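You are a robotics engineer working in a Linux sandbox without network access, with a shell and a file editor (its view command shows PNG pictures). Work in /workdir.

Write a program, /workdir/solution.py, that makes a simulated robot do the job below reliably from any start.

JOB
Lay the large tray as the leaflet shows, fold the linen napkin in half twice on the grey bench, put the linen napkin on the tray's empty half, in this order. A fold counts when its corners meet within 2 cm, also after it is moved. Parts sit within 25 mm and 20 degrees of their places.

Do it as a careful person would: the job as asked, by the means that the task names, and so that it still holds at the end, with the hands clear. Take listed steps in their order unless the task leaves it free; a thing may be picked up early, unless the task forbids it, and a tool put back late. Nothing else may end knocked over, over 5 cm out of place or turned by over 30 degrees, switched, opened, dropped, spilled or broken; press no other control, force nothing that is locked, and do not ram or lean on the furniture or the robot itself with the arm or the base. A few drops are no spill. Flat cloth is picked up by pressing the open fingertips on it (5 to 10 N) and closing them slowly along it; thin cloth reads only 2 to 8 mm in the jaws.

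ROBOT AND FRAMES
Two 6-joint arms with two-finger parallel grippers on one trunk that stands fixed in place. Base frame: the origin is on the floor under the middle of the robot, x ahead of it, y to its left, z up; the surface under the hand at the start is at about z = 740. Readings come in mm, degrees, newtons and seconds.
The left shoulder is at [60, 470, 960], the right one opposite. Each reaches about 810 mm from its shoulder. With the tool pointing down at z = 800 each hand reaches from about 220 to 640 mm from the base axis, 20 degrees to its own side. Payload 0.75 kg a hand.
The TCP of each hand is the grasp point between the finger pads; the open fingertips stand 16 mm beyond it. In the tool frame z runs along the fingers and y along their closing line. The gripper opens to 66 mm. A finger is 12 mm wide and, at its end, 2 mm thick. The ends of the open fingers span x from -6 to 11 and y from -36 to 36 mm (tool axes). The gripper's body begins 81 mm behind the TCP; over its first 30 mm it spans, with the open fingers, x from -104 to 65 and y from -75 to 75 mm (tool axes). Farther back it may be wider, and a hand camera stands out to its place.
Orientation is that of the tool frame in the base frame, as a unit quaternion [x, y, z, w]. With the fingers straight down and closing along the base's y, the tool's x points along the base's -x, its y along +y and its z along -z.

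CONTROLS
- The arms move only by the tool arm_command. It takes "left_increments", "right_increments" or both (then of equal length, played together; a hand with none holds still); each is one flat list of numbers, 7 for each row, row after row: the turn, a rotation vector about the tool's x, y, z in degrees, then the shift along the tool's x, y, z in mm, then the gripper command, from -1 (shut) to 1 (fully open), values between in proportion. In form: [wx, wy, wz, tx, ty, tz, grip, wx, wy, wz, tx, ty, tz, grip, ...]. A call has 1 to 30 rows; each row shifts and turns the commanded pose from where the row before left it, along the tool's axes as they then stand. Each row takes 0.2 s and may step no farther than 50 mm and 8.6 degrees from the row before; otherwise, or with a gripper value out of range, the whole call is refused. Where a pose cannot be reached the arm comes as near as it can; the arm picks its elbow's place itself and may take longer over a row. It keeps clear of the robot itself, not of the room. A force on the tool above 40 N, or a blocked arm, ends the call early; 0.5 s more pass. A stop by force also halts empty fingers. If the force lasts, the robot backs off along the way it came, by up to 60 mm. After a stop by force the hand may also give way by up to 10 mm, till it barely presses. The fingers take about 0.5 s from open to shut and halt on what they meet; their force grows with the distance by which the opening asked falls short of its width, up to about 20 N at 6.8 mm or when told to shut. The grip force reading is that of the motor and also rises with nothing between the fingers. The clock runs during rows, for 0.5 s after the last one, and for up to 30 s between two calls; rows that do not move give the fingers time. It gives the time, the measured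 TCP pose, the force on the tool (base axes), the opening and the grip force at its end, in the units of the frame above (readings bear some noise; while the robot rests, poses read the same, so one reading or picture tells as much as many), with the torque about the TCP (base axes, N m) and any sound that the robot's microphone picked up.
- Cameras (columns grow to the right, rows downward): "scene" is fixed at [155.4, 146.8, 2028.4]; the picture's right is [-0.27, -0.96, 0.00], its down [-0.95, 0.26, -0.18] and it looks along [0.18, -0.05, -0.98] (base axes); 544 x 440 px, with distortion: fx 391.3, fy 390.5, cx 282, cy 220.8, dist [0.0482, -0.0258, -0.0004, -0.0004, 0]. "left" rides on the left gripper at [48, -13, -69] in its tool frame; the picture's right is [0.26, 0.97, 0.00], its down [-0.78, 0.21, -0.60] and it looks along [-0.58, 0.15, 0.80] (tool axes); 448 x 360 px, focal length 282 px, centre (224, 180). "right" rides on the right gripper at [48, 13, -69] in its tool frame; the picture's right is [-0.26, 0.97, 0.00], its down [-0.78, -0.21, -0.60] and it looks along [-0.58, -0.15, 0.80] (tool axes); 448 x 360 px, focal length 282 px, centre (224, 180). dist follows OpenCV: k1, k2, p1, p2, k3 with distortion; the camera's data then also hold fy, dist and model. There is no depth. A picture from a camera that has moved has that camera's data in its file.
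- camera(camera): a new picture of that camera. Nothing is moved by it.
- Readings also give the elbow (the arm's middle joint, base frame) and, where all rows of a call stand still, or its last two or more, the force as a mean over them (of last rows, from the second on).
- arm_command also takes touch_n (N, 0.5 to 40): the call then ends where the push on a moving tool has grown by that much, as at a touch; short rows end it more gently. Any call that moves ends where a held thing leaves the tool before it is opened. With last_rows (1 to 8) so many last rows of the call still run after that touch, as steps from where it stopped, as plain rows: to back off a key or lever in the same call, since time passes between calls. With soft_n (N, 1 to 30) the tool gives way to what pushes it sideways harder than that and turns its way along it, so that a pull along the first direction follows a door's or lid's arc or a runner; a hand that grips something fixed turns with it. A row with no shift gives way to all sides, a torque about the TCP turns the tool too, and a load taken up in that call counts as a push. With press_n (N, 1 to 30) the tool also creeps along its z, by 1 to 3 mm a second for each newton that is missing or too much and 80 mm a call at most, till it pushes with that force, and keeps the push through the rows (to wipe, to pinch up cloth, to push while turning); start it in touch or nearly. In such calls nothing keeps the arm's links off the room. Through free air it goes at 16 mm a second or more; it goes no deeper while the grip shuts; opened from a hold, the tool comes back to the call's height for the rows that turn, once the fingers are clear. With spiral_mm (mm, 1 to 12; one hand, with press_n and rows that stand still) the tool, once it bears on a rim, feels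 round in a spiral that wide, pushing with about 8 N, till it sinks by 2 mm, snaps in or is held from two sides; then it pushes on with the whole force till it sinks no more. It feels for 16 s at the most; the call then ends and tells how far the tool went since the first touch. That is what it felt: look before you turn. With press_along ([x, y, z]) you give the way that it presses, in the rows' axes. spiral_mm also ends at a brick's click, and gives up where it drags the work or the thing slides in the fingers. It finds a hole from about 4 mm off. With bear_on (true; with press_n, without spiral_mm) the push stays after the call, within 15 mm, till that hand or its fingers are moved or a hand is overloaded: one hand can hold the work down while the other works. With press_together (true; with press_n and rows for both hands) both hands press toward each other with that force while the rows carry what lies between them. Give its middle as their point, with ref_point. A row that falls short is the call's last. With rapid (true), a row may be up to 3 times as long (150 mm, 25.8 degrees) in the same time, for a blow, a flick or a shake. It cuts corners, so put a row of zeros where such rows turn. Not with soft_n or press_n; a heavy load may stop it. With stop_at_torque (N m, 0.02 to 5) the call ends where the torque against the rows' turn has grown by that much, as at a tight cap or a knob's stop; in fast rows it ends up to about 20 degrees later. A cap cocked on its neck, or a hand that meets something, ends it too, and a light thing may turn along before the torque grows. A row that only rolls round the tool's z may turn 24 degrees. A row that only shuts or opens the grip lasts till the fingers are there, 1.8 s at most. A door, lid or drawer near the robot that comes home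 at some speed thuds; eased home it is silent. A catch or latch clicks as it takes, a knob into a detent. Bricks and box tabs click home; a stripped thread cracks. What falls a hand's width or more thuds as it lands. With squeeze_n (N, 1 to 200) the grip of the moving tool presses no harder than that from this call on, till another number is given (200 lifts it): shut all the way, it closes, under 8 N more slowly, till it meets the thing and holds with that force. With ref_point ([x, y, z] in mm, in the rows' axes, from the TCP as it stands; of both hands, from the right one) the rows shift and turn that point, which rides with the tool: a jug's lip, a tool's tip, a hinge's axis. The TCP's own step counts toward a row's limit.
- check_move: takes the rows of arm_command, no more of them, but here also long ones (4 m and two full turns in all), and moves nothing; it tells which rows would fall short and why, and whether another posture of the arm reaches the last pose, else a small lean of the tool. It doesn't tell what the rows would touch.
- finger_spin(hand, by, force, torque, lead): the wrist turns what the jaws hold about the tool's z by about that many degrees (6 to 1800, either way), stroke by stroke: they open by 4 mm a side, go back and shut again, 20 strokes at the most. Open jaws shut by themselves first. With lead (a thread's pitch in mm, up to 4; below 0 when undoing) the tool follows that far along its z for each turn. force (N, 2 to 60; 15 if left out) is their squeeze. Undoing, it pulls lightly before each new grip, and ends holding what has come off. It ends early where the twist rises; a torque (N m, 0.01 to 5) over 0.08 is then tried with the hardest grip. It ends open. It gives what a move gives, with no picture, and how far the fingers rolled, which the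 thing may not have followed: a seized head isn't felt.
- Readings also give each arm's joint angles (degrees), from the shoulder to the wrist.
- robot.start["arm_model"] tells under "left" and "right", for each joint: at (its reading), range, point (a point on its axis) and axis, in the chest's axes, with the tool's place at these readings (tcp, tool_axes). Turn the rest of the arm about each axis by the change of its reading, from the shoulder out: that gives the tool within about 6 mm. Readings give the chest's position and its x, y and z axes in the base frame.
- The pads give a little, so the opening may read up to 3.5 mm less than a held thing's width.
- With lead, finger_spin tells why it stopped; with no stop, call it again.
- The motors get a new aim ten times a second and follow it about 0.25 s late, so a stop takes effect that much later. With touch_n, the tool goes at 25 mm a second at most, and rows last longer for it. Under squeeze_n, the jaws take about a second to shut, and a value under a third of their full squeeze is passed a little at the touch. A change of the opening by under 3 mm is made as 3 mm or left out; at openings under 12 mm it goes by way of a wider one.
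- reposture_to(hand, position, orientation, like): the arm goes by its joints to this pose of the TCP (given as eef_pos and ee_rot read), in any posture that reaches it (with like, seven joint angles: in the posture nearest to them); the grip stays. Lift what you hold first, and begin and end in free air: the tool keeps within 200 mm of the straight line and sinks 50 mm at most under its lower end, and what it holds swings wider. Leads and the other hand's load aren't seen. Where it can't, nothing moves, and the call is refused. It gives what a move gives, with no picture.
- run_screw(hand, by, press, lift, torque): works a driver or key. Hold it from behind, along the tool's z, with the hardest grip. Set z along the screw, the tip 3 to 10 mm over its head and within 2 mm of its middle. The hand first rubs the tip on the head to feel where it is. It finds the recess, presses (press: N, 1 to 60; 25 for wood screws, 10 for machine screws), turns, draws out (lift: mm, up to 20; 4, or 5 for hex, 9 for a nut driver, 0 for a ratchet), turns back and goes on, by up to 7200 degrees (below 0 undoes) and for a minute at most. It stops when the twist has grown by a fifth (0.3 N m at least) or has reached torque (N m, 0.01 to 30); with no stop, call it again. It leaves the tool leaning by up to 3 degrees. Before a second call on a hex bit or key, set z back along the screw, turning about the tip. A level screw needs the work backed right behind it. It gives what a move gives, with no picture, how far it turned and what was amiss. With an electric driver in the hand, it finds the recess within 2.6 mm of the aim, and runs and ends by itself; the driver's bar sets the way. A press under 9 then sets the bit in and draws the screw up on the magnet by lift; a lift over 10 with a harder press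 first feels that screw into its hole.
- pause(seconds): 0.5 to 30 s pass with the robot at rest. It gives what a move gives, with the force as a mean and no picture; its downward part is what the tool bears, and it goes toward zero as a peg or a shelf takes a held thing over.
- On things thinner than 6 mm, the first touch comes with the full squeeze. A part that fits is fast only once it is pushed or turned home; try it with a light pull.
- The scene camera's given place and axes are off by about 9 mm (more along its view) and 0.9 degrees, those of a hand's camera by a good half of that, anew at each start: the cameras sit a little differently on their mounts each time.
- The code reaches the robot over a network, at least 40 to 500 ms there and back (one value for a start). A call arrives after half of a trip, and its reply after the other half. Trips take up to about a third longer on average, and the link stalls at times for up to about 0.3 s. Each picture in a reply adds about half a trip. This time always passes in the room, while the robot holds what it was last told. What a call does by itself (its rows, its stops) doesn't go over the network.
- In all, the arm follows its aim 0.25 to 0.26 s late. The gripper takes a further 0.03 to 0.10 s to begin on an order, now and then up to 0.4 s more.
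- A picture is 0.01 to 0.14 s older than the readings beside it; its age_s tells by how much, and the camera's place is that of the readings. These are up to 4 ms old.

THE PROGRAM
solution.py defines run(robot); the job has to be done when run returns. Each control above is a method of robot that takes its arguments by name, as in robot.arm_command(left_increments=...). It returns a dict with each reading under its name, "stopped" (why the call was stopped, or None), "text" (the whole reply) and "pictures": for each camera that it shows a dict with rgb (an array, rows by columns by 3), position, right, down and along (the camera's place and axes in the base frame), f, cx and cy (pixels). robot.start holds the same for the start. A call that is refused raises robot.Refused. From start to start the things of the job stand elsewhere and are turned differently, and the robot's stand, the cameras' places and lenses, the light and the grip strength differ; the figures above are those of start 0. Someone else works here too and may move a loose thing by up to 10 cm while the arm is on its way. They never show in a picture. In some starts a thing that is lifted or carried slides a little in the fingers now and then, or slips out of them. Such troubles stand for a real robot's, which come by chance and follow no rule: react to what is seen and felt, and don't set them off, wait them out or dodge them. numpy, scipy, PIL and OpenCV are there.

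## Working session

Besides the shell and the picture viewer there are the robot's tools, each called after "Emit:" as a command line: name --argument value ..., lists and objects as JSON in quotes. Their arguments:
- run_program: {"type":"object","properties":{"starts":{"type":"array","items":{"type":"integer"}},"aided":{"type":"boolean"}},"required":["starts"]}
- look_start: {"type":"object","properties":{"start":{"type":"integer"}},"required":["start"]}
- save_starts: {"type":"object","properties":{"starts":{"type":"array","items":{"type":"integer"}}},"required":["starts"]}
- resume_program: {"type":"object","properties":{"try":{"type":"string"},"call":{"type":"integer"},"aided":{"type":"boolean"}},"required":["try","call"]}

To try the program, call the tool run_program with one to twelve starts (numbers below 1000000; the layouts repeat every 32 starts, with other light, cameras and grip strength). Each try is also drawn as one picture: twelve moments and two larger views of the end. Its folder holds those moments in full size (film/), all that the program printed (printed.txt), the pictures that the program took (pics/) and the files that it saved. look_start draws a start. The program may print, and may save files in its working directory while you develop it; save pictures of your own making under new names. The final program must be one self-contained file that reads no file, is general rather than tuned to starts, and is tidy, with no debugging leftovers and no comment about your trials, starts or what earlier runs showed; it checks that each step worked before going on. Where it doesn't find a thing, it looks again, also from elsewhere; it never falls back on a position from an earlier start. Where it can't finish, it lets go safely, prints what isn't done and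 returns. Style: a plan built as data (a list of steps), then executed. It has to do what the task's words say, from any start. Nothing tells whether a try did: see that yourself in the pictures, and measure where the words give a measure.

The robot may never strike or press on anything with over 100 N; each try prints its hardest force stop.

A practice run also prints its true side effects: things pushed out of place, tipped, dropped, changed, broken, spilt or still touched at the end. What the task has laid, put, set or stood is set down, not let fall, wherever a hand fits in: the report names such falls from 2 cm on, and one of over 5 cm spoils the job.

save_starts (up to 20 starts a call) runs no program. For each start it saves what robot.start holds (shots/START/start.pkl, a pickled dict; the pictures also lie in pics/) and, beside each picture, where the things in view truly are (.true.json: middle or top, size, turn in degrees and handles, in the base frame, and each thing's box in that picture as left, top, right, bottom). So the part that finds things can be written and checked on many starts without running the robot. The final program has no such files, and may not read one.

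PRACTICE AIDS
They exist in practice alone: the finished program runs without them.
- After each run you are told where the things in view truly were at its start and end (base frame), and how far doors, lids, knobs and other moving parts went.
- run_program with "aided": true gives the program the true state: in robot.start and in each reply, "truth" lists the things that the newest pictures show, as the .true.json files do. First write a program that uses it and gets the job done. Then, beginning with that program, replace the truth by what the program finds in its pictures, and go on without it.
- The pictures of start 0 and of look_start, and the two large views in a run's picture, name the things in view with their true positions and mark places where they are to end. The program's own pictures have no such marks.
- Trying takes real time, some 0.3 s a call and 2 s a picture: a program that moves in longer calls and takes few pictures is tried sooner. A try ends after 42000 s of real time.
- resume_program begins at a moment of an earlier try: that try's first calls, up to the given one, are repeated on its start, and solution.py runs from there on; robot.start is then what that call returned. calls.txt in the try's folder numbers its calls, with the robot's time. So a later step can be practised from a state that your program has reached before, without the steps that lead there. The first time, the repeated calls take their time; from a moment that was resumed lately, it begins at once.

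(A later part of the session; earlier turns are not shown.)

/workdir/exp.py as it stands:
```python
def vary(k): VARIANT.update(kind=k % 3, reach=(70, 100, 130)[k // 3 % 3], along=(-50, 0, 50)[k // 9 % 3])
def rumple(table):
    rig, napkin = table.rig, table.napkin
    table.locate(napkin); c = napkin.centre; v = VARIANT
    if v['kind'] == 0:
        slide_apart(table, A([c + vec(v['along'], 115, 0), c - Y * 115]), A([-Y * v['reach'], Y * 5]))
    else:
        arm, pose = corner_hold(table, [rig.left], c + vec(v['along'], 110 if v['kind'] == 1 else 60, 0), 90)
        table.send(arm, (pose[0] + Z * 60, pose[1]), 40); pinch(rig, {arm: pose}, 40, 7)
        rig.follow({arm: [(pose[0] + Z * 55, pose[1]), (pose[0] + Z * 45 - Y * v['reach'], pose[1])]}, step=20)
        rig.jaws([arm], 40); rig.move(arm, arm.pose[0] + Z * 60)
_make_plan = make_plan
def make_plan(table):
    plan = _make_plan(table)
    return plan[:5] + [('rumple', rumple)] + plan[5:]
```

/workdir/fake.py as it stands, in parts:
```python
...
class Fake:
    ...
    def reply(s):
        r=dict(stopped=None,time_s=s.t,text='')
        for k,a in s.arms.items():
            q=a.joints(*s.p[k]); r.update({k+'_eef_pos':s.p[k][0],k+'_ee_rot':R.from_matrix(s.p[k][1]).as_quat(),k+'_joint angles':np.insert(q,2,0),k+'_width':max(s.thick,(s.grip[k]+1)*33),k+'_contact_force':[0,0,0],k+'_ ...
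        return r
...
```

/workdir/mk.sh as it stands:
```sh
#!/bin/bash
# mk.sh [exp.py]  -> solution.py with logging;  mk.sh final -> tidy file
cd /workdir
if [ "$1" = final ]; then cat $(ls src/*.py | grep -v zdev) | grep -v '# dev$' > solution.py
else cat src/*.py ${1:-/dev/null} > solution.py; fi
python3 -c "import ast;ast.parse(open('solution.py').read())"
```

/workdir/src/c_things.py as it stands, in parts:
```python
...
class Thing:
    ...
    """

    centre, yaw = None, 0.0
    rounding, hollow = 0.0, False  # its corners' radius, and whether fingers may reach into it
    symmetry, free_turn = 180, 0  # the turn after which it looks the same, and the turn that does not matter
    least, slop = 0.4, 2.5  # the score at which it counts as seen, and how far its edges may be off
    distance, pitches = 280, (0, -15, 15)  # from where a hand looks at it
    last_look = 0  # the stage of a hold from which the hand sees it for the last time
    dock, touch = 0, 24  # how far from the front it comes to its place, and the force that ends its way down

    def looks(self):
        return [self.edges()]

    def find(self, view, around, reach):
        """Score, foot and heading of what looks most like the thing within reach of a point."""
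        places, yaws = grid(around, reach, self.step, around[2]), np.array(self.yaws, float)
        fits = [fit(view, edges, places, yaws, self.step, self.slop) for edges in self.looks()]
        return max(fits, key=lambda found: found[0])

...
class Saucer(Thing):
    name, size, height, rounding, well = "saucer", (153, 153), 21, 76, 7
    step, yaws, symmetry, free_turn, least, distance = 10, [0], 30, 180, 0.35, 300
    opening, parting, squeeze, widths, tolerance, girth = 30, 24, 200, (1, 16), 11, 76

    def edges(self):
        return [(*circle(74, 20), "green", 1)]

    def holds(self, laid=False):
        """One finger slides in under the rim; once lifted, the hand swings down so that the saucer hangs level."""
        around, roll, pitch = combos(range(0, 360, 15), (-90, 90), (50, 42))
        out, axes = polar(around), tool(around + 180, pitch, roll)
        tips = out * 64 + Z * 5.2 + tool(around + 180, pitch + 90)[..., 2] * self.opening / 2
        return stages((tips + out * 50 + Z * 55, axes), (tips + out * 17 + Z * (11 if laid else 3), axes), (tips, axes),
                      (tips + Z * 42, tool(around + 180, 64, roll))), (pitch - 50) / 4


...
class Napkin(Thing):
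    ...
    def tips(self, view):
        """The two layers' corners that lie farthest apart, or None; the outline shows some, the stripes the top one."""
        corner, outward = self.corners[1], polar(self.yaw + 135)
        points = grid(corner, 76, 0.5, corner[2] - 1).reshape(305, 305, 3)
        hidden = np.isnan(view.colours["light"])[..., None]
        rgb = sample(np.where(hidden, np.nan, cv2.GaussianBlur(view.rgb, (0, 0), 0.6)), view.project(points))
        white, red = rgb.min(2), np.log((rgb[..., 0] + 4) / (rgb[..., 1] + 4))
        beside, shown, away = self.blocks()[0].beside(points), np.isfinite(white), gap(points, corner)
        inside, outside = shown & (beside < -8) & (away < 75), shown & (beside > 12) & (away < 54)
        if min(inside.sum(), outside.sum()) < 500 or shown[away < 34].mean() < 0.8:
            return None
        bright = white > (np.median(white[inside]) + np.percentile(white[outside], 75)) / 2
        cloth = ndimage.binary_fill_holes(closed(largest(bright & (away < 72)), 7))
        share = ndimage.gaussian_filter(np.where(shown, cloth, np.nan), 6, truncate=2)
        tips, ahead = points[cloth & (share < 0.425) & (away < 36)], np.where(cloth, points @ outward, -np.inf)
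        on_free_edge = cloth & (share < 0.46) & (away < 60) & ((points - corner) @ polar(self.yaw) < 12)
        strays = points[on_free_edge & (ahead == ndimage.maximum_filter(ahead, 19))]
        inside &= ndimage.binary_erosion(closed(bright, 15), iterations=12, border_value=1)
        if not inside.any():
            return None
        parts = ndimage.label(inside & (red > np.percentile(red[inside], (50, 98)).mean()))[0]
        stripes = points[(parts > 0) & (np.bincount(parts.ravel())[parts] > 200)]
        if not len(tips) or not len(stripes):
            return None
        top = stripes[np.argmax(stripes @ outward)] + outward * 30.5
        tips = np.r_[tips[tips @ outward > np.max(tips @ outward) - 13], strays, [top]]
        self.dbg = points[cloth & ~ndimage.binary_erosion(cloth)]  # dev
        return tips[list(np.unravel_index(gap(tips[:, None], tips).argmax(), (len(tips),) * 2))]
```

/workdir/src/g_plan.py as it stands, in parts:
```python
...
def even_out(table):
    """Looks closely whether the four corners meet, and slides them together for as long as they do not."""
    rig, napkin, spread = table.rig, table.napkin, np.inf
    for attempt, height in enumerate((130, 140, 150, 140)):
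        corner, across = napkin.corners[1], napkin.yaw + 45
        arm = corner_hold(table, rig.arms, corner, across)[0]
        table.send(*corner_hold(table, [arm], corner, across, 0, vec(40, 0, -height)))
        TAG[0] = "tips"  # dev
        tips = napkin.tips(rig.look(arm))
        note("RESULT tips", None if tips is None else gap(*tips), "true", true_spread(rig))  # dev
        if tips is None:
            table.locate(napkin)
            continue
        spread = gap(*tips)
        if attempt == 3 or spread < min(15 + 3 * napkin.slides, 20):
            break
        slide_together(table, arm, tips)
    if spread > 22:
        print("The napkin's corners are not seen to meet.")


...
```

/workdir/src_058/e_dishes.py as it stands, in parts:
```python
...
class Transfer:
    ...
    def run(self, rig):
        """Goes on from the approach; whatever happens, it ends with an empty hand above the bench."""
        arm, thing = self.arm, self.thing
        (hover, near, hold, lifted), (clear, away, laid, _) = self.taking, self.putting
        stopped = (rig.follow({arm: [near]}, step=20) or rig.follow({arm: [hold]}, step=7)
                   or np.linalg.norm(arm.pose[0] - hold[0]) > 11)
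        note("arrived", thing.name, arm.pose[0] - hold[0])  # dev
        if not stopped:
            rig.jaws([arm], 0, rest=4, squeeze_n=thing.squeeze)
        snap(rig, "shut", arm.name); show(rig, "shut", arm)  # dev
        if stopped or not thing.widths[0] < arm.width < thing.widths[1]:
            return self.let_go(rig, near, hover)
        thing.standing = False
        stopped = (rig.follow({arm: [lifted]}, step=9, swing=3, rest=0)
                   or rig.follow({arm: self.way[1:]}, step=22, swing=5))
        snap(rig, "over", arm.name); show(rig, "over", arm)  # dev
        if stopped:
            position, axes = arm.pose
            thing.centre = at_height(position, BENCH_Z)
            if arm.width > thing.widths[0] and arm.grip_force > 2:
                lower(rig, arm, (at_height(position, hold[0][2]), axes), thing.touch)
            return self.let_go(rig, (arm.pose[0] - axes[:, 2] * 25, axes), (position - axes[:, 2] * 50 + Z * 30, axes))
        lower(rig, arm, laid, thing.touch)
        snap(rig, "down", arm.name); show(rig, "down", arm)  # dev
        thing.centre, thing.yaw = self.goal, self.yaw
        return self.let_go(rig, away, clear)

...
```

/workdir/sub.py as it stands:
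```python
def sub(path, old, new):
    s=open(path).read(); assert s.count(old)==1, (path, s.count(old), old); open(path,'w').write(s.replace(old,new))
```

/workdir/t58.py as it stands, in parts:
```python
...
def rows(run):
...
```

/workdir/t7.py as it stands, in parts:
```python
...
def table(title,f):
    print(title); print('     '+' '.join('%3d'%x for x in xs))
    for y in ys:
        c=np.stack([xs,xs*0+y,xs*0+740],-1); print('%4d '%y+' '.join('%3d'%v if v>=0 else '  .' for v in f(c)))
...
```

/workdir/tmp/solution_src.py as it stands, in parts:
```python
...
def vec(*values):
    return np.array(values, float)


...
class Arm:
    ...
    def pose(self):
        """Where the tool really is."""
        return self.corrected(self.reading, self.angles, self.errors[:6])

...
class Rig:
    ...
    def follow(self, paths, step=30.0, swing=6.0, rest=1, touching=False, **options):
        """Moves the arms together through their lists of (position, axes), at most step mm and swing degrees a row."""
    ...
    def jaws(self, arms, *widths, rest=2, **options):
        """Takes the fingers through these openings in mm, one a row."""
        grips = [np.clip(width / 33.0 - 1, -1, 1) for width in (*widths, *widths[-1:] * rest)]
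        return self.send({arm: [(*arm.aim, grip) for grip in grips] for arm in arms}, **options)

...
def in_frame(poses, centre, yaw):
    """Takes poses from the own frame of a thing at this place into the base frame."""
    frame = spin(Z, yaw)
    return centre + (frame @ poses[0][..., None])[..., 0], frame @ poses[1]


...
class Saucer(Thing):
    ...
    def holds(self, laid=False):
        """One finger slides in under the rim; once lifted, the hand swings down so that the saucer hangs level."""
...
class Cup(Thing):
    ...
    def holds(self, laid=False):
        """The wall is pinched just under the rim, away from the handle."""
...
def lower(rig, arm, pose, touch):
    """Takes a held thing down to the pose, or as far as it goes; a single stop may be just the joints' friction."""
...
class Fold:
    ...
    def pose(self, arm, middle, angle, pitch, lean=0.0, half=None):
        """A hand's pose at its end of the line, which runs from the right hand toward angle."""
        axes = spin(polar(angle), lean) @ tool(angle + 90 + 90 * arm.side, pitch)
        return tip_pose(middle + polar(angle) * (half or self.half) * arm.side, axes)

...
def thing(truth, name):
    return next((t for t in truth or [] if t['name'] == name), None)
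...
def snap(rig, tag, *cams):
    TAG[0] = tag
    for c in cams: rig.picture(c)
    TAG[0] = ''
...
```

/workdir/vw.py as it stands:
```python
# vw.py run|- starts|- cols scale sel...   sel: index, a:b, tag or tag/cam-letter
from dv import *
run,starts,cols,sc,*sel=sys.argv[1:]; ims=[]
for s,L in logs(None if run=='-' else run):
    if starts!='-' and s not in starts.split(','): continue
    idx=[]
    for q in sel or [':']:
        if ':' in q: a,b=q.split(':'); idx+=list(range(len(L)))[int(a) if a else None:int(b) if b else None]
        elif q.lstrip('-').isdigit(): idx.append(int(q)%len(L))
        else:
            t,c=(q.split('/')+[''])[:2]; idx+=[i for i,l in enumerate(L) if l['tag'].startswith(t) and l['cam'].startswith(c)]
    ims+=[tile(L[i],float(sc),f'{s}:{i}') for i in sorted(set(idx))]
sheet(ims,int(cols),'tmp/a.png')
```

```bash
cd /workdir && cp expres.py tmp/probe_base.py && cat >> expres.py <<'E'
def probe(table):
    rig=table.rig; arm=rig.left; s=table.saucer; s.centre=vec(414.4,281.9,740); s.yaw=0.
    P,Ax=in_frame(s.holds()[0],s.centre,0.); k=np.argmin(np.linalg.norm(P[:,2]-arm.pose[0],axis=1)+100*np.linalg.norm(Ax[:,2]-arm.pose[1],axis=(1,2)))
    taking=list(zip(P[k],Ax[k])); shift=vec(410,20,740)-s.centre
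    def log(k):
        snap(rig,'probe','scene'); n=thing(rig.truth,'linen napkin'); c=thing(rig.truth,'green saucer')
        print(k,rig.reply['time_s'],arm.pose[0].round(),arm.width,n and (A(n['own_corners'])[:,:2].astype(int).tolist(),n['top_z']),c and (c['centre'],c['tilt'],c['foot_top_z']))
    rig.follow({arm:[taking[3]]},step=9,swing=3,rest=0); log('lift')
    rig.follow({arm:[(taking[3][0]+shift,taking[3][1])]},step=6,swing=5,rest=0); log('way')
    lower(rig,arm,(taking[2][0]+shift,taking[2][1]),24); log('down'); rig.jaws([arm],24); rig.follow({arm:[(p+shift,a) for p,a in taking[1::-1]]},step=8)
E
./mk.sh expres.py; grep -B3 -A3 STOP runs/059_start391/notes.txt | cut -c1-200; grep -l "held thing left" runs/0*/notes.txt | tr '\n' ' '
```

```text
pic 27 left hover saucer None
hover saucer 0.14 [-16.9  30.    0. ]
arrived saucer [ 0.2  0.3 -0.7]
STOP 132.7 stopped in row 3 (left hand): the held thing left the tool; the commanded pose is now the measured one [('left', [336.0, 247.0, 767.0], [-4.0, 2.0, 5.0])]
pic 28 left shut None
shut l t=132.7 pos [335.8 247.4 766.7] lag [0. 0. 0.] [0. 0. 0.] F [-3.9  2.1  4.8] w 0.0 g 26.1 stop stopped in row 3 (left hand): the held thing left the tool; the commanded pose is now the measured
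pic 29 left locate saucer None
runs/021_start97/notes.txt runs/024_start33/notes.txt runs/028_start9/notes.txt runs/029_start0/notes.txt runs/030_start12/notes.txt runs/030_start15/notes.txt runs/030_start33/notes.txt runs/030_start34/notes.txt runs/030_start36/notes.txt runs/030_start37/notes.txt runs/031_start44/notes.txt runs/032_start1/notes.txt runs/032_start9/notes.txt runs/035_start6/notes.txt runs/036_start109/notes.txt runs/036_start111/notes.txt runs/037_start128/notes.txt runs/037_start140/notes.txt runs/037_start142/notes.txt runs/038_start167/notes.txt runs/038_start173/notes.txt runs/040_start227/notes.txt runs/041_start256/notes.txt runs/046_start296/notes.txt runs/053_start321/notes.txt runs/053_start335/notes.txt runs/058_start355/notes.txt runs/058_start361/notes.txt runs/059_start391/notes.txt runs/059_start399/notes.txt 
```

Emit:
resume_program --try "059_start399" --call 44 --aided true

```text
start 399: the program ran to its end; ended at 128 s after 13 calls; force stops 0; side effects: none; picture: runs/062_start399/film.png
truly, at the start (base frame, mm): green saucer middle [417.0, 281.0, 751.0], turned 174.0 degrees; green cup middle [701.0, 188.0, 771.0], turned 86.0 degrees; sugar sachet middle [622.0, -116.0, 781.0], turned -87.0 degrees; linen napkin middle [450.0, 50.0, 740.0], its own corners [[305.0, 185.0, 740.0], [315.0, -95.0, 740.0], [595.0, -85.0, 740.0], [585.0, 195.0, 740.0]], 100% lying open; grey bench top [610.0, -50.0, 740.0], turned -90.0 degrees; tray's empty half top [440.0, -232.0, 748.0], turned -90.0 degrees; large wooden tray middle [440.0, -315.0, 748.0], turned -90.0 degrees; sugar holder middle [622.0, -116.0, 752.0], turned -87.0 degrees; leaflet middle [793.0, -252.0, 873.0], turned -96.0 degrees
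truly, at the end (base frame, mm): green saucer middle [414.0, 13.0, 751.0], turned 173.0 degrees; green cup middle [701.0, 188.0, 771.0], turned 86.0 degrees; sugar sachet middle [622.0, -116.0, 781.0], turned -87.0 degrees; linen napkin middle [448.0, 55.0, 740.0], its own corners [[300.0, 185.0, 740.0], [317.0, -94.0, 740.0], [596.0, -76.0, 740.0], [578.0, 203.0, 740.0]], 100% lying open; grey bench top [610.0, -50.0, 740.0], turned -90.0 degrees; tray's empty half top [440.0, -232.0, 748.0], turned -90.0 degrees; large wooden tray middle [440.0, -315.0, 748.0], turned -90.0 degrees
lift 99.8 [416. 351. 805.] 5.0 ([[305, 185], [315, -95], [595, -85], [585, 195]], 740.0) ([420.0, 277.0, 797.0], 1, [785.0, 809.0])
way 110.3 [411.  92. 799.] 4.8 ([[305, 185], [315, -95], [595, -85], [585, 195]], 740.0) ([411.0, 11.0, 787.0], 1, [775.0, 799.0])
down 113.2 [415.  89. 767.] 5.0 ([[305, 185], [315, -95], [595, -85], [585, 195]], 740.0) ([414.0, 9.0, 751.0], 1, [740.0, 763.0])
```

```bash
cd /workdir && sed -i 's/step=6,swing=5,rest=0); log/step=22,swing=5,rest=0); log/' expres.py && ./mk.sh expres.py; for r in $(grep -l "held thing left" runs/0[3-5]*/notes.txt); do s=${r##*start}; s=${s%%/*}; echo -n "$r L$((s%32)): "; awk '/^plan (saucer|cup|sugar|fold)/{p=$2" "$3} /^option taken/{p="drag"} /^pic /{t=$4" "$5} /held thing left/&&/^STOP/{printf "[%s after %s row %s] ", p, t, $6}' $r; echo; done
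```

```text
runs/030_start12/notes.txt L12: [saucer right after shut None row 6] 
runs/030_start15/notes.txt L15: [fold [367.7 after hover napkin row 5] 
runs/030_start33/notes.txt L1: [fold [415. after hover napkin row 4] 
runs/030_start34/notes.txt L2: [fold [394.9 after hover napkin row 6] 
runs/030_start36/notes.txt L4: [fold [412.9 after hover napkin row 5] 
runs/030_start37/notes.txt L5: [fold [370. after hover napkin row 5] 
runs/031_start44/notes.txt L12: [fold [494.1 after pinch None row 10] 
runs/032_start1/notes.txt L1: [fold [451.7 after pinch None row 5] 
runs/032_start9/notes.txt L9: [fold [426.3 after pinch None row 4] 
runs/035_start6/notes.txt L6: [fold [452.8 after pinch None row 5] 
runs/036_start109/notes.txt L13: [cup left after shut None row 8] 
runs/036_start111/notes.txt L15: [saucer right after shut None row 6] 
runs/037_start128/notes.txt L0: [fold [391. after slide None row 5] 
runs/037_start140/notes.txt L12: [cup left after shut None row 13] 
runs/037_start142/notes.txt L14: [fold [373.8 after pinch None row 5] 
runs/038_start167/notes.txt L7: [cup right after shut None row 9] 
runs/038_start173/notes.txt L13: [cup left after shut None row 8] [cup right after shut None row 2] 
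runs/040_start227/notes.txt L3: [fold [391.5 after slide None row 6] 
runs/041_start256/notes.txt L0: [saucer right after shut None row 7] 
runs/046_start296/notes.txt L8: [fold [407.5 after hover napkin row 10] 
runs/053_start321/notes.txt L1: [cup right after shut None row 20] 
runs/053_start335/notes.txt L15: [saucer right after shut None row 7] 
runs/058_start355/notes.txt L3: [sugar sachet after shut None row 1] 
runs/058_start361/notes.txt L9: [saucer right after shut None row 9] 
runs/059_start391/notes.txt L7: [saucer left after hover saucer row 3] 
runs/059_start399/notes.txt L15: [saucer right after shut None row 10] 
```

Emit:
resume_program --try "059_start399" --call 44 --aided true

```text
start 399: the program ran to its end; ended at 121 s after 12 calls; force stops 0; side effects: none; picture: runs/063_start399/film.png
truly, at the start (base frame, mm): green saucer middle [417.0, 281.0, 751.0], turned 174.0 degrees; green cup middle [701.0, 188.0, 771.0], turned 86.0 degrees; sugar sachet middle [622.0, -116.0, 781.0], turned -87.0 degrees; linen napkin middle [450.0, 50.0, 740.0], its own corners [[305.0, 185.0, 740.0], [315.0, -95.0, 740.0], [595.0, -85.0, 740.0], [585.0, 195.0, 740.0]], 100% lying open; grey bench top [610.0, -50.0, 740.0], turned -90.0 degrees; tray's empty half top [440.0, -232.0, 748.0], turned -90.0 degrees; large wooden tray middle [440.0, -315.0, 748.0], turned -90.0 degrees; sugar holder middle [622.0, -116.0, 752.0], turned -87.0 degrees; leaflet middle [793.0, -252.0, 873.0], turned -96.0 degrees
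truly, at the end (base frame, mm): green saucer middle [412.0, 17.0, 751.0], turned 173.0 degrees; green cup middle [701.0, 188.0, 771.0], turned 86.0 degrees; sugar sachet middle [622.0, -116.0, 781.0], turned -87.0 degrees; linen napkin middle [447.0, 38.0, 740.0], its own corners [[296.0, 164.0, 740.0], [321.0, -114.0, 740.0], [599.0, -88.0, 740.0], [572.0, 190.0, 740.0]], 100% lying open; grey bench top [610.0, -50.0, 740.0], turned -90.0 degrees; tray's empty half top [440.0, -232.0, 748.0], turned -90.0 degrees; large wooden tray middle [440.0, -315.0, 748.0], turned -90.0 degrees
lift 99.8 [416. 351. 805.] 5.0 ([[305, 185], [315, -95], [595, -85], [585, 195]], 740.0) ([420.0, 277.0, 797.0], 1, [785.0, 809.0])
way 103.2 [409.  94. 799.] 5.0 ([[303, 168], [315, -112], [595, -99], [582, 181]], 740.0) ([408.0, 13.0, 788.0], 0, [777.0, 800.0])
down 106.2 [415.  90. 767.] 5.0 ([[302, 163], [317, -116], [596, -101], [581, 178]], 740.0) ([412.0, 11.0, 752.0], 2, [739.0, 765.0])
```

```bash
cd /workdir && cat > t70.py <<'E'
from t58 import *
for run in sys.argv[1:]:
    R=list(rows(run))
    for w in (1,-1):
        d=A([[r['f1'][0][0],r['f1'][1][0]] for r in R if r['w1']==w])
        if len(d): print(run,w,len(d),'mean',d.mean(0),'sd',d.std(0),' '.join(f"{r['s']}:{r['f1'][0][0]:.0f},{r['f1'][1][0]:.0f}={r['spread']:.0f}" for r in R if r['w1']==w))
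E
python3 t70.py 038 040 041 053 059; cat t66.py | head -40; grep -n "Fold(half=124" src_0*/g_plan.py; grep -n "CREEP =" src_0*/f_cloth.py
```

```text
038 1 4 mean [11.5  6.7] sd [7.1 3.4] 160:18,12=48 162:15,7=34 174:13,4=22 175:-0,4=25
038 -1 3 mean [ 0.4 -6.8] sd [11.   5.4] 164:-9,-9=14 166:16,1=12 167:-6,-12=11
040 1 6 mean [5.4 1.4] sd [7.4 4. ] 226:-2,-4=14 227:-1,-0=25 229:4,6=20 233:18,7=46 235:2,1=10 239:12,-1=29
040 -1 6 mean [-3.  -4.1] sd [3.1 3.8] 224:1,-11=16 225:-8,-7=20 228:-3,-1=15 231:0,0=31 237:-5,-4=12 238:-2,-2=25
041 1 9 mean [ 3.3 -0.3] sd [4.5 3. ] 256:-6,-3=12 257:-2,-4=15 258:6,-2=16 259:4,7=14 261:9,-2=42 264:1,1=22 265:7,-1=8 266:7,0=15 267:4,1=12
041 -1 3 mean [-2.3 -5.1] sd [6.2 4.8] 260:4,2=9 262:0,-8=6 263:-11,-9=12
053 1 6 mean [7.9 0.5] sd [5.2 4.2] 320:15,5=19 321:0,-5=14 322:8,6=16 323:4,-4=16 325:7,0=15 334:13,1=22
053 -1 5 mean [-3.5 -2.9] sd [5.9 7.3] 324:-5,-1=17 326:-3,-14=18 327:-13,-9=31 332:4,6=16 333:1,3=26
059 1 8 mean [-11.6 -10.2] sd [5.2 5.5] 384:-15,-9=13 385:-16,-18=17 386:-3,-3=15 387:-2,-1=12 389:-14,-13=15 392:-12,-8=9 393:-15,-16=39 394:-14,-13=24
059 -1 3 mean [3.4 0.4] sd [0.8 6.6] 388:5,10=15 390:3,-3=13 391:3,-5=8
import pickle,numpy as np
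np.set_printoptions(precision=1,suppress=True,linewidth=200); A=np.array
R=pickle.load(open('tmp/R.pkl','rb'))
def f1(r):
    l,rt=r['f1']; far,near=(l,rt) if r['w1']>0 else (rt,l)
    return far[0],near[0],(far[1]+near[1])/2*r['w1']
F=A([f1(r) for r in R]); P=A([r['pts'] for r in R]); w=A([r['w1'] for r in R]); run=A([r['run'] for r in R])
for k in (1,-1):
    m=(w==k)&(run!='046'); print('w',k,m.sum(),'far near lat',F[m].mean(0),F[m].std(0))
for sel,name in ((np.isin(run,['046','053']),'new insets'),(~np.isin(run,['046','053']),'old')):
    X=np.c_[np.ones(sel.sum()),F[sel]]
    print(name,sel.sum())
    for i,n in enumerate(('bo','bi','ti')):
        for a in (0,1):
            c=np.linalg.lstsq(X,P[sel,i,a],rcond=None)[0]; print(' ',n,'xy'[a],c.round(2).tolist(),'res',(P[sel,i,a]-X@c).std().round(1))
print('lat on far-near',np.polyfit(F[:,0]-F[:,1],F[:,2],1))
src_029/g_plan.py:45:    first = Fold(half=124, inset=16, opening=40, glide=60, low=7, taut=1,
src_030/g_plan.py:52:    first = Fold(half=124, inset=16, opening=40, glide=60, low=7, taut=1,
src_031/g_plan.py:55:    first = Fold(half=124, inset=16, opening=40, biases=(2, 1.5), glide=60, low=7, taut=1,
src_034/g_plan.py:73:    first = Fold(half=124, inset=16, opening=48, biases=(2, 1.5), low=7, taut=1,
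src_035/g_plan.py:71:    first = Fold(half=124, inset=16, opening=43, biases=(0, 0), low=7, taut=1,
src_036/g_plan.py:71:    first = Fold(half=124, inset=16, opening=43, biases=(0, 0), low=7, taut=1,
src_037/g_plan.py:71:    first = Fold(half=124, inset=16, opening=43, biases=(0, 0), low=7, taut=1,
src_038/g_plan.py:71:    first = Fold(half=124, inset=16, opening=48, biases=(0, 0), low=7, taut=1,
src_040/g_plan.py:71:    first = Fold(half=124, inset=16, opening=57, biases=(0, 0), low=7, taut=1,
src_041/g_plan.py:79:    first = Fold(half=124, inset=16, opening=57, bias=1, low=7, taut=1,
src_041pre/g_plan.py:77:    first = Fold(half=124, inset=16, opening=57, bias=1, low=7, taut=1,
src_053/g_plan.py:79:    first = Fold(half=124, insets=(16, 16), opening=57, bias=1, low=7, taut=1, thickness=0,
src_058/g_plan.py:98:    first = Fold(half=124, insets=(16, 16), nearer=(4.5, 0), opening=57, bias=2.5, low=7, taut=1, thickness=0,
src_041/f_cloth.py:123:    CREEP = {"left": 1.5 * X, "right": 0.5 * X}  # how far pressed fingertips slide ahead
src_041pre/f_cloth.py:119:    CREEP = {"left": 1.5 * X, "right": 0.5 * X}
src_053/f_cloth.py:123:    CREEP = {"left": 1.5 * X, "right": 0.5 * X}  # how far pressed fingertips slide ahead
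```

```bash
cd /workdir && grep -n -v -e '^see ' -e '^front' -e '^sighting' -e '^tilts' runs/059_start393/notes.txt | cut -c1-200 | awk '/RESULT fold the napkin in half [0-9]/{p=1} p' | head -64
```

```text
197:RESULT fold the napkin in half 350.9 [16.0, 17.0, 17.0, 16.0]
198:pic 57 right locate napkin None
200:corners [[546.3, 182.5], [271.1, 111.2], [307.4, -5.6], [578.0, 73.0]] [20 19 15 20]
201:ERR napkin [ 4.3 11.8  0. ] 
202:  napkin seen [[545, 167, 742], [275, 96, 741], [266, 110, 740], [538, 181, 740]] 755.0 0.46 [[266, 110], [305, -7], [564, 66], [538, 181]]
203:plan fold [425.6  85.1 740. ] 105.36 to [485.  40. 740.] 75.0 [36. 30.  0.] [40. 30. 20.] ease 7.09 run 230.0 half 43.67
204:pic 58 left hover napkin None
205:as seen [-0.2  1.4  0. ] 21 45
206:pic 59 right hover napkin None
207:as seen [-0.5 -0.1  0. ] 38 45
208:above [-2.5  0.6  4. ] [-0.9 -0.1  3.2]
210:REL pinch l level -0.0 0.1 shift 2.1 2.6 z 2.1 F 18 w 1.8 None
211:REL pinch r level -0.2 -0.4 shift 0.8 0.6 z 2.5 F 17 w 2.3 None
212:pic 60 left pinch None
213:pic 61 right pinch None
214:  napkin pinch [[522, 153, 744], [310, 110, 741], [304, 127, 740], [513, 167, 740]] 764.0 0.34 [[304, 127], [334, 8], [532, 51], [513, 167]]
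215:REL eased 1.8 2.3
216:REL raised 1.8 2.3
217:above [ 0.8 -0.1  4.2]
219:REL pinch l level -0.1 -0.0 shift 1.4 2.0 z 2.1 F 17 w 1.8 None
220:pic 62 left pinch None
221:  napkin pinch [[502, 167, 742], [332, 124, 741], [329, 143, 740], [479, 178, 740]] 773.0 0.3 [[329, 143], [338, 20], [534, 70], [502, 167]]
222:REL eased 1.8 2.3
223:REL raised 1.8 2.3
224:REL up 1.8 2.3 None
225:pic 63 left hang None
226:pic 64 right hang None
227:REL laid 1.8 2.3 None
228:pic 65 right laid None
229:  napkin laid [[412, 119, 740], [427, 125, 750], [436, 141, 755], [424, 128, 740]] 778.0 0.17 [[379, 21], [468, -17], [494, 98], [436, 141]]
230:pic 66 right locate napkin None
232:corners [[547.9, 79.9], [463.1, 174.0], [396.3, 45.7], [494.6, -20.8]] [16 13 19 11]
233:ERR napkin [ 8.5 19.7  0. ] 
234:  napkin seen [[435, 129, 741], [464, 131, 748], [470, 146, 753], [451, 137, 746]] 760.0 0.2 [[389, 37], [485, -22], [543, 82], [470, 146]]
235:RESULT fold the napkin in half again 424.4 41
236:plan corner left 9.19 0.0 -90.0 16.0 9.0
237:plan corner left 9.19 0.0 -90.0 0.0 9.0
238:pic 67 left tips None
239:RESULT tips None true 41
240:pic 68 right locate napkin None
242:corners [[548.1, 79.2], [463.2, 173.6], [396.2, 44.9], [494.8, -21.0]] [16 13 20 12]
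243:ERR napkin [ 8.6 19.2  0. ] 
244:  napkin seen [[435, 129, 741], [464, 131, 748], [470, 146, 753], [451, 137, 746]] 760.0 0.2 [[389, 37], [485, -22], [543, 82], [470, 146]]
245:plan corner left 9.24 0.0 -90.0 16.0 9.0
246:plan corner left 9.24 0.0 -90.0 0.0 9.0
247:pic 69 left tips None
248:RESULT tips None true 41
249:pic 70 right locate napkin None
251:corners [[547.9, 78.2], [463.6, 173.5], [395.7, 44.3], [494.7, -20.7]] [16 13 18 11]
252:ERR napkin [ 8.5 18.8  0. ] 
253:  napkin seen [[435, 129, 741], [464, 131, 748], [470, 146, 753], [451, 137, 746]] 760.0 0.2 [[389, 37], [485, -22], [543, 82], [470, 146]]
254:plan corner left 9.11 0.0 -90.0 16.0 9.0
255:plan corner left 9.11 0.0 -90.0 0.0 9.0
256:pic 71 left tips None
257:RESULT tips None true 41
258:pic 72 right locate napkin None
260:corners [[548.3, 79.2], [462.9, 173.6], [396.2, 44.8], [494.2, -20.4]] [16 13 20 11]
261:ERR napkin [ 8.4 19.3  0. ] 
262:  napkin seen [[435, 129, 741], [464, 131, 748], [470, 146, 753], [451, 137, 746]] 760.0 0.2 [[389, 37], [485, -22], [543, 82], [470, 146]]
263:plan corner left 9.16 0.0 -90.0 16.0 9.0
264:plan corner left 9.16 0.0 -90.0 0.0 9.0
265:pic 73 left tips None
266:RESULT tips None true 41
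267:pic 74 right locate napkin None
```

```bash
cd /workdir && python3 vw.py 059 393 3 1 57 60 62 66 67 69
```

```text
(no output)
```

View /workdir/tmp/a.png

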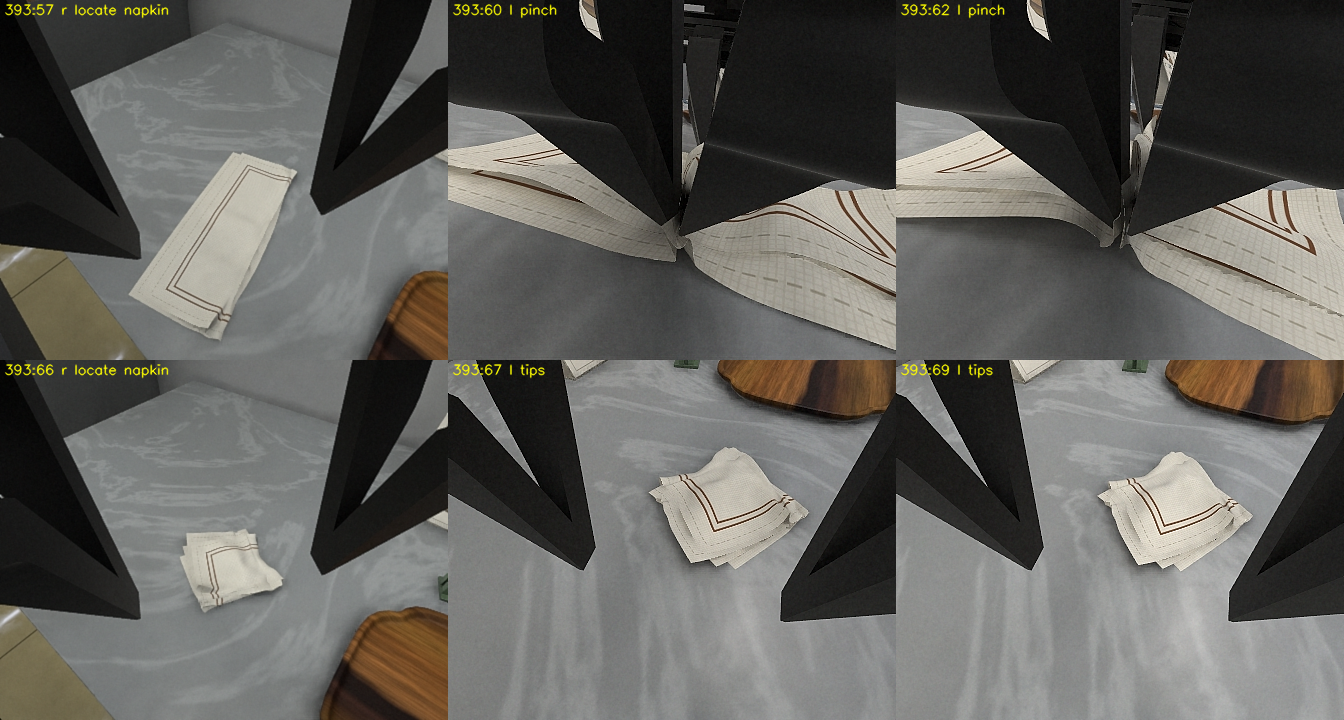

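```bash
cd /workdir && ls t5*.py t6*.py | xargs grep -l "\.tips(" ; sed -n 1,60p $(ls t5*.py t6*.py | xargs grep -l "\.tips(" | tail -1)
```

```text
t60.py
t61.py
from t60 import *
sel=[tuple(x.split(':')) for x in sys.argv[1:]]
ims=[]
for d in D:
    if (d['s'],str(d['i'])) not in sel: continue
    n=napkin_of(d); v=view_of(d['l']); R=spin(Z,n.yaw)
    u=np.arange(-45,145,.5); w=np.arange(45,-145,-.5)
    pts=n.corners[1]-Z+np.stack([*np.meshgrid(u,w),np.zeros((len(w),len(u)))],-1)@R.T
    im=np.nan_to_num(sample(v.rgb,v.project(pts)))[...,::-1]; im=np.clip(im*230/np.percentile(im,97),0,255).astype(np.uint8).copy()
    px=lambda p:(((p-n.corners[1])@R)[...,:2]*[2,-2]+90)
    dots(im,px(d['own']),(0,0,255),1,2); t=n.tips(v)
    if t is not None: dots(im,px(n.dbg),(255,0,0),1,.5); dots(im,px(t),(0,200,0),1,3)
    cv2.putText(im,f"{d['s']}:{d['i']}",(4,14),0,0.45,(0,255,255),1,cv2.LINE_AA); ims.append(im)
sheet(ims,4,'tmp/a.png')
```

```bash
cd /workdir && cat t60.py; cat t59.py | head -30
```

```text
from dv import *
D=pickle.load(open('tmp/tips.pkl','rb'))
def napkin_of(d):
    n=Napkin(); n.folds=2; n.corners=d['corners']; n.size=(124,124); n.centre=at_height(n.corners.mean(0),d['z']); n.yaw=heading(n.corners[3]-n.corners[1])+45; return n
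if __name__=='__main__':
  out=[]
  for d in D:
    n=napkin_of(d); t=n.tips(view_of(d['l'])); true=pdist(d['own'][:,:2]).max(); seen=-1 if t is None else gap(*t)
    out.append((true,seen))
    if abs(true-seen)>6 and max(true,seen)>17: print(d['s'],d['i'],d['n'],f"z{d['z']:.0f} true {true:.0f} seen {seen:.0f}", ((d['own']-n.corners[1])@spin(Z,n.yaw))[:,:2].round().astype(int).tolist())
  o=A(out); print(len(o),'none',(o[:,1]<0).sum())
# dataset of all 'tips' views with napkin state
from dv import *
import re
def nums(s): return [float(x) for x in re.findall(r'-?\d+\.?\d*',s)]
D=[]
for run in ('035','036','037','038','039','040','041'):
  for r in last(run):
    s=r.split('start')[1]
    if not glob.glob(r+'/log.pkl'): continue
    L=pickle.load(open(r+'/log.pkl','rb')); N=open(r+'/notes.txt').read().split('\n')
    pos={int(l.split()[1]):k for k,l in enumerate(N) if l.startswith('pic ')}
    n=0
    for i,l in enumerate(L):
        if l['tag']!='tips': continue
        t=thing(l['truth'],'linen napkin')
        if not t: continue
        before=N[:pos[i]]; c=A(nums([x for x in before if x.startswith('corners')][-1].split(']] ')[0])[:8]).reshape(4,2)
        z=nums([x for x in before if x.startswith('see napkin')][-1])[3]
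        j=max(k for k in range(i) if L[k]['tag'].startswith('locate nap'))
        D.append(dict(s=s,run=run,i=i,n=n,l=l,loc=L[j],corners=np.c_[c,np.full(4,z+2.5)],z=z,own=A(t['own_corners']))); n+=1
pickle.dump(D,open('tmp/tips.pkl','wb')); print(len(D))
```

```bash
cd /workdir && python3 - <<'E'
from sub import sub
sub('src/c_things.py','''        share = ndimage.gaussian_filter(np.where(shown''','''        if away[cloth].min() > 14:
            self.corners[1] = points[cloth][away[cloth].argmin()] + Z
            return self.tips(view)
        share = ndimage.gaussian_filter(np.where(shown''')
sub('src/g_plan.py','nearer=(4.5, 0), opening=57, bias=2.5','nearer=(2.5, 0.5), opening=57, bias=1.8')
sub('src/g_plan.py','enumerate((130, 140, 150, 140))','enumerate((130, 140, 150, 140, 130))')
sub('src/g_plan.py','attempt == 3 or','attempt == 4 or')
sub('src/c_things.py','''    dock, touch = 0, 24  # how far from the front it comes to its place, and the force that ends its way down
''','''    dock, touch = 0, 24  # how far from the front it comes to its place, and the force that ends its way down
    pace = 22  # how far it is carried in each row
''')
sub('src/c_things.py','''    opening, parting, squeeze, widths, tolerance, girth = 30, 24, 200, (1, 16), 11, 76
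''','''    opening, parting, squeeze, widths, tolerance, girth = 30, 24, 200, (1, 16), 11, 76
    pace = 7  # slowly, since its far edge would plough into the napkin if it sagged in the fingers
''')
sub('src/e_dishes.py','{arm: self.way[1:]}, step=22,','{arm: self.way[1:]}, step=thing.pace,')
E
python3 t60.py | tail -12; ./mk.sh
```

```text
295 35 0 z740 true 58 seen 8 [[-28, -37], [-30, -44], [6, 2], [6, -5]]
296 35 0 z740 true 13 seen 23 [[3, -6], [-1, -8], [5, 2], [8, 1]]
320 69 0 z740 true 19 seen 4 [[2, -2], [3, 0], [5, -4], [1, -19]]
320 76 1 z748 true 19 seen 7 [[1, -2], [3, -9], [9, -7], [2, -21]]
321 84 1 z748 true 20 seen 5 [[13, 1], [3, -16], [2, -7], [7, -14]]
324 78 2 z748 true 17 seen 28 [[-4, 4], [-6, 1], [-3, 11], [-6, -6]]
327 64 0 z740 true 31 seen 17 [[36, 14], [7, 2], [13, 0], [29, 2]]
334 71 1 z740 true 10 seen 18 [[12, -10], [6, -8], [8, -11], [4, -16]]
334 74 2 z740 true 9 seen 18 [[11, -7], [5, -4], [7, -6], [3, -11]]
334 81 3 z748 true 10 seen 19 [[6, -11], [-1, -13], [0, -13], [-1, -18]]
391 81 1 z748 true 12 seen 20 [[8, -7], [15, 1], [14, 3], [13, -6]]
195 none 1
```

```bash
cd /workdir && python3 t61.py 324:78 393:67 393:69 320:69 327:64 334:71 391:81 174:75
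```

```text
(no output)
```

View /workdir/tmp/a.png

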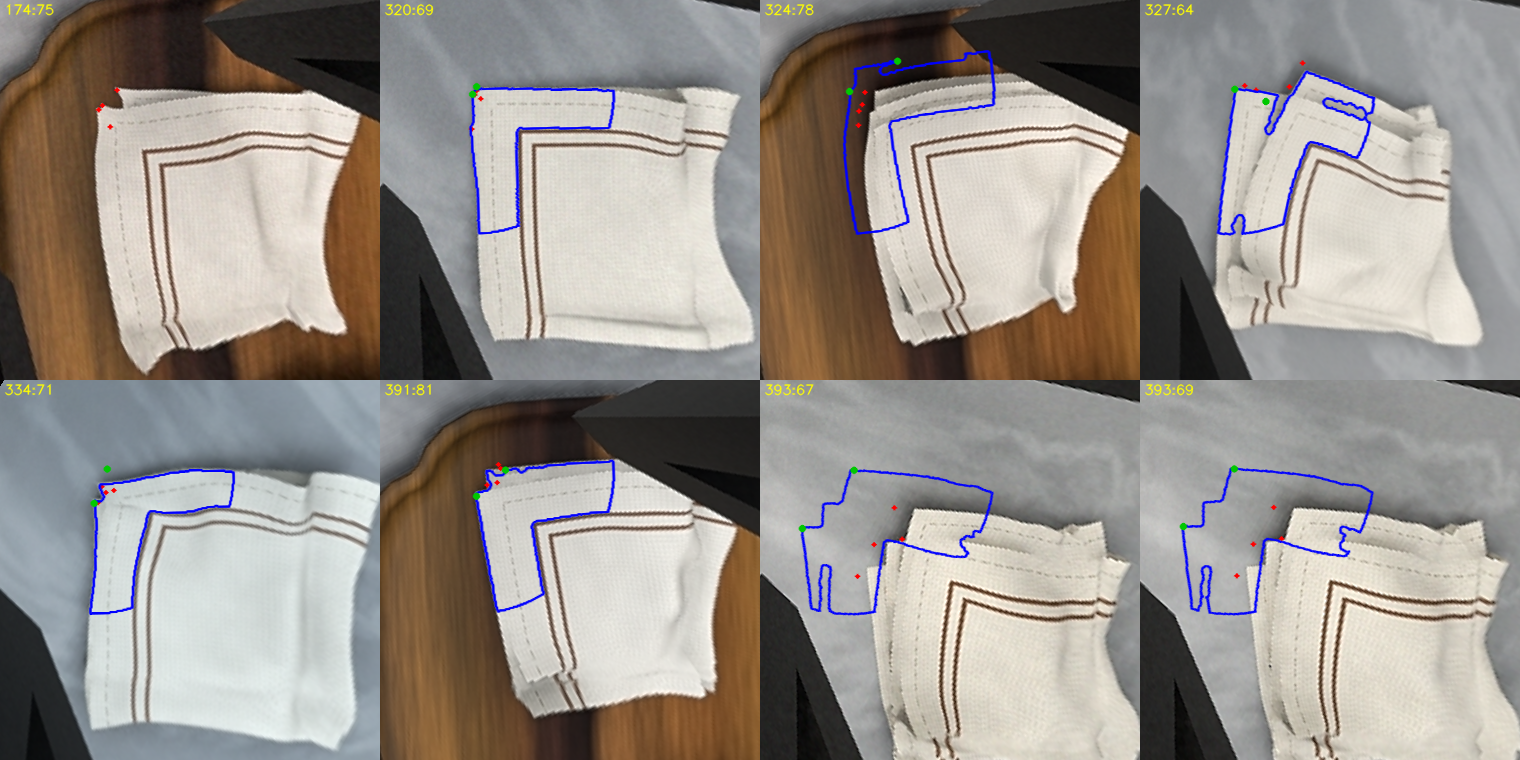

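```bash
cd /workdir && sed -i 's/if away\[cloth\].min() > 14:/if away[cloth].min() > 20:/' src/c_things.py && python3 t60.py | tail -4; ./mk.sh; cp -r src src_064
```

```text
334 74 2 z740 true 9 seen 18 [[11, -7], [5, -4], [7, -6], [3, -11]]
334 81 3 z748 true 10 seen 19 [[6, -11], [-1, -13], [0, -13], [-1, -18]]
391 81 1 z748 true 12 seen 20 [[8, -7], [15, 1], [14, 3], [13, -6]]
195 none 1
```

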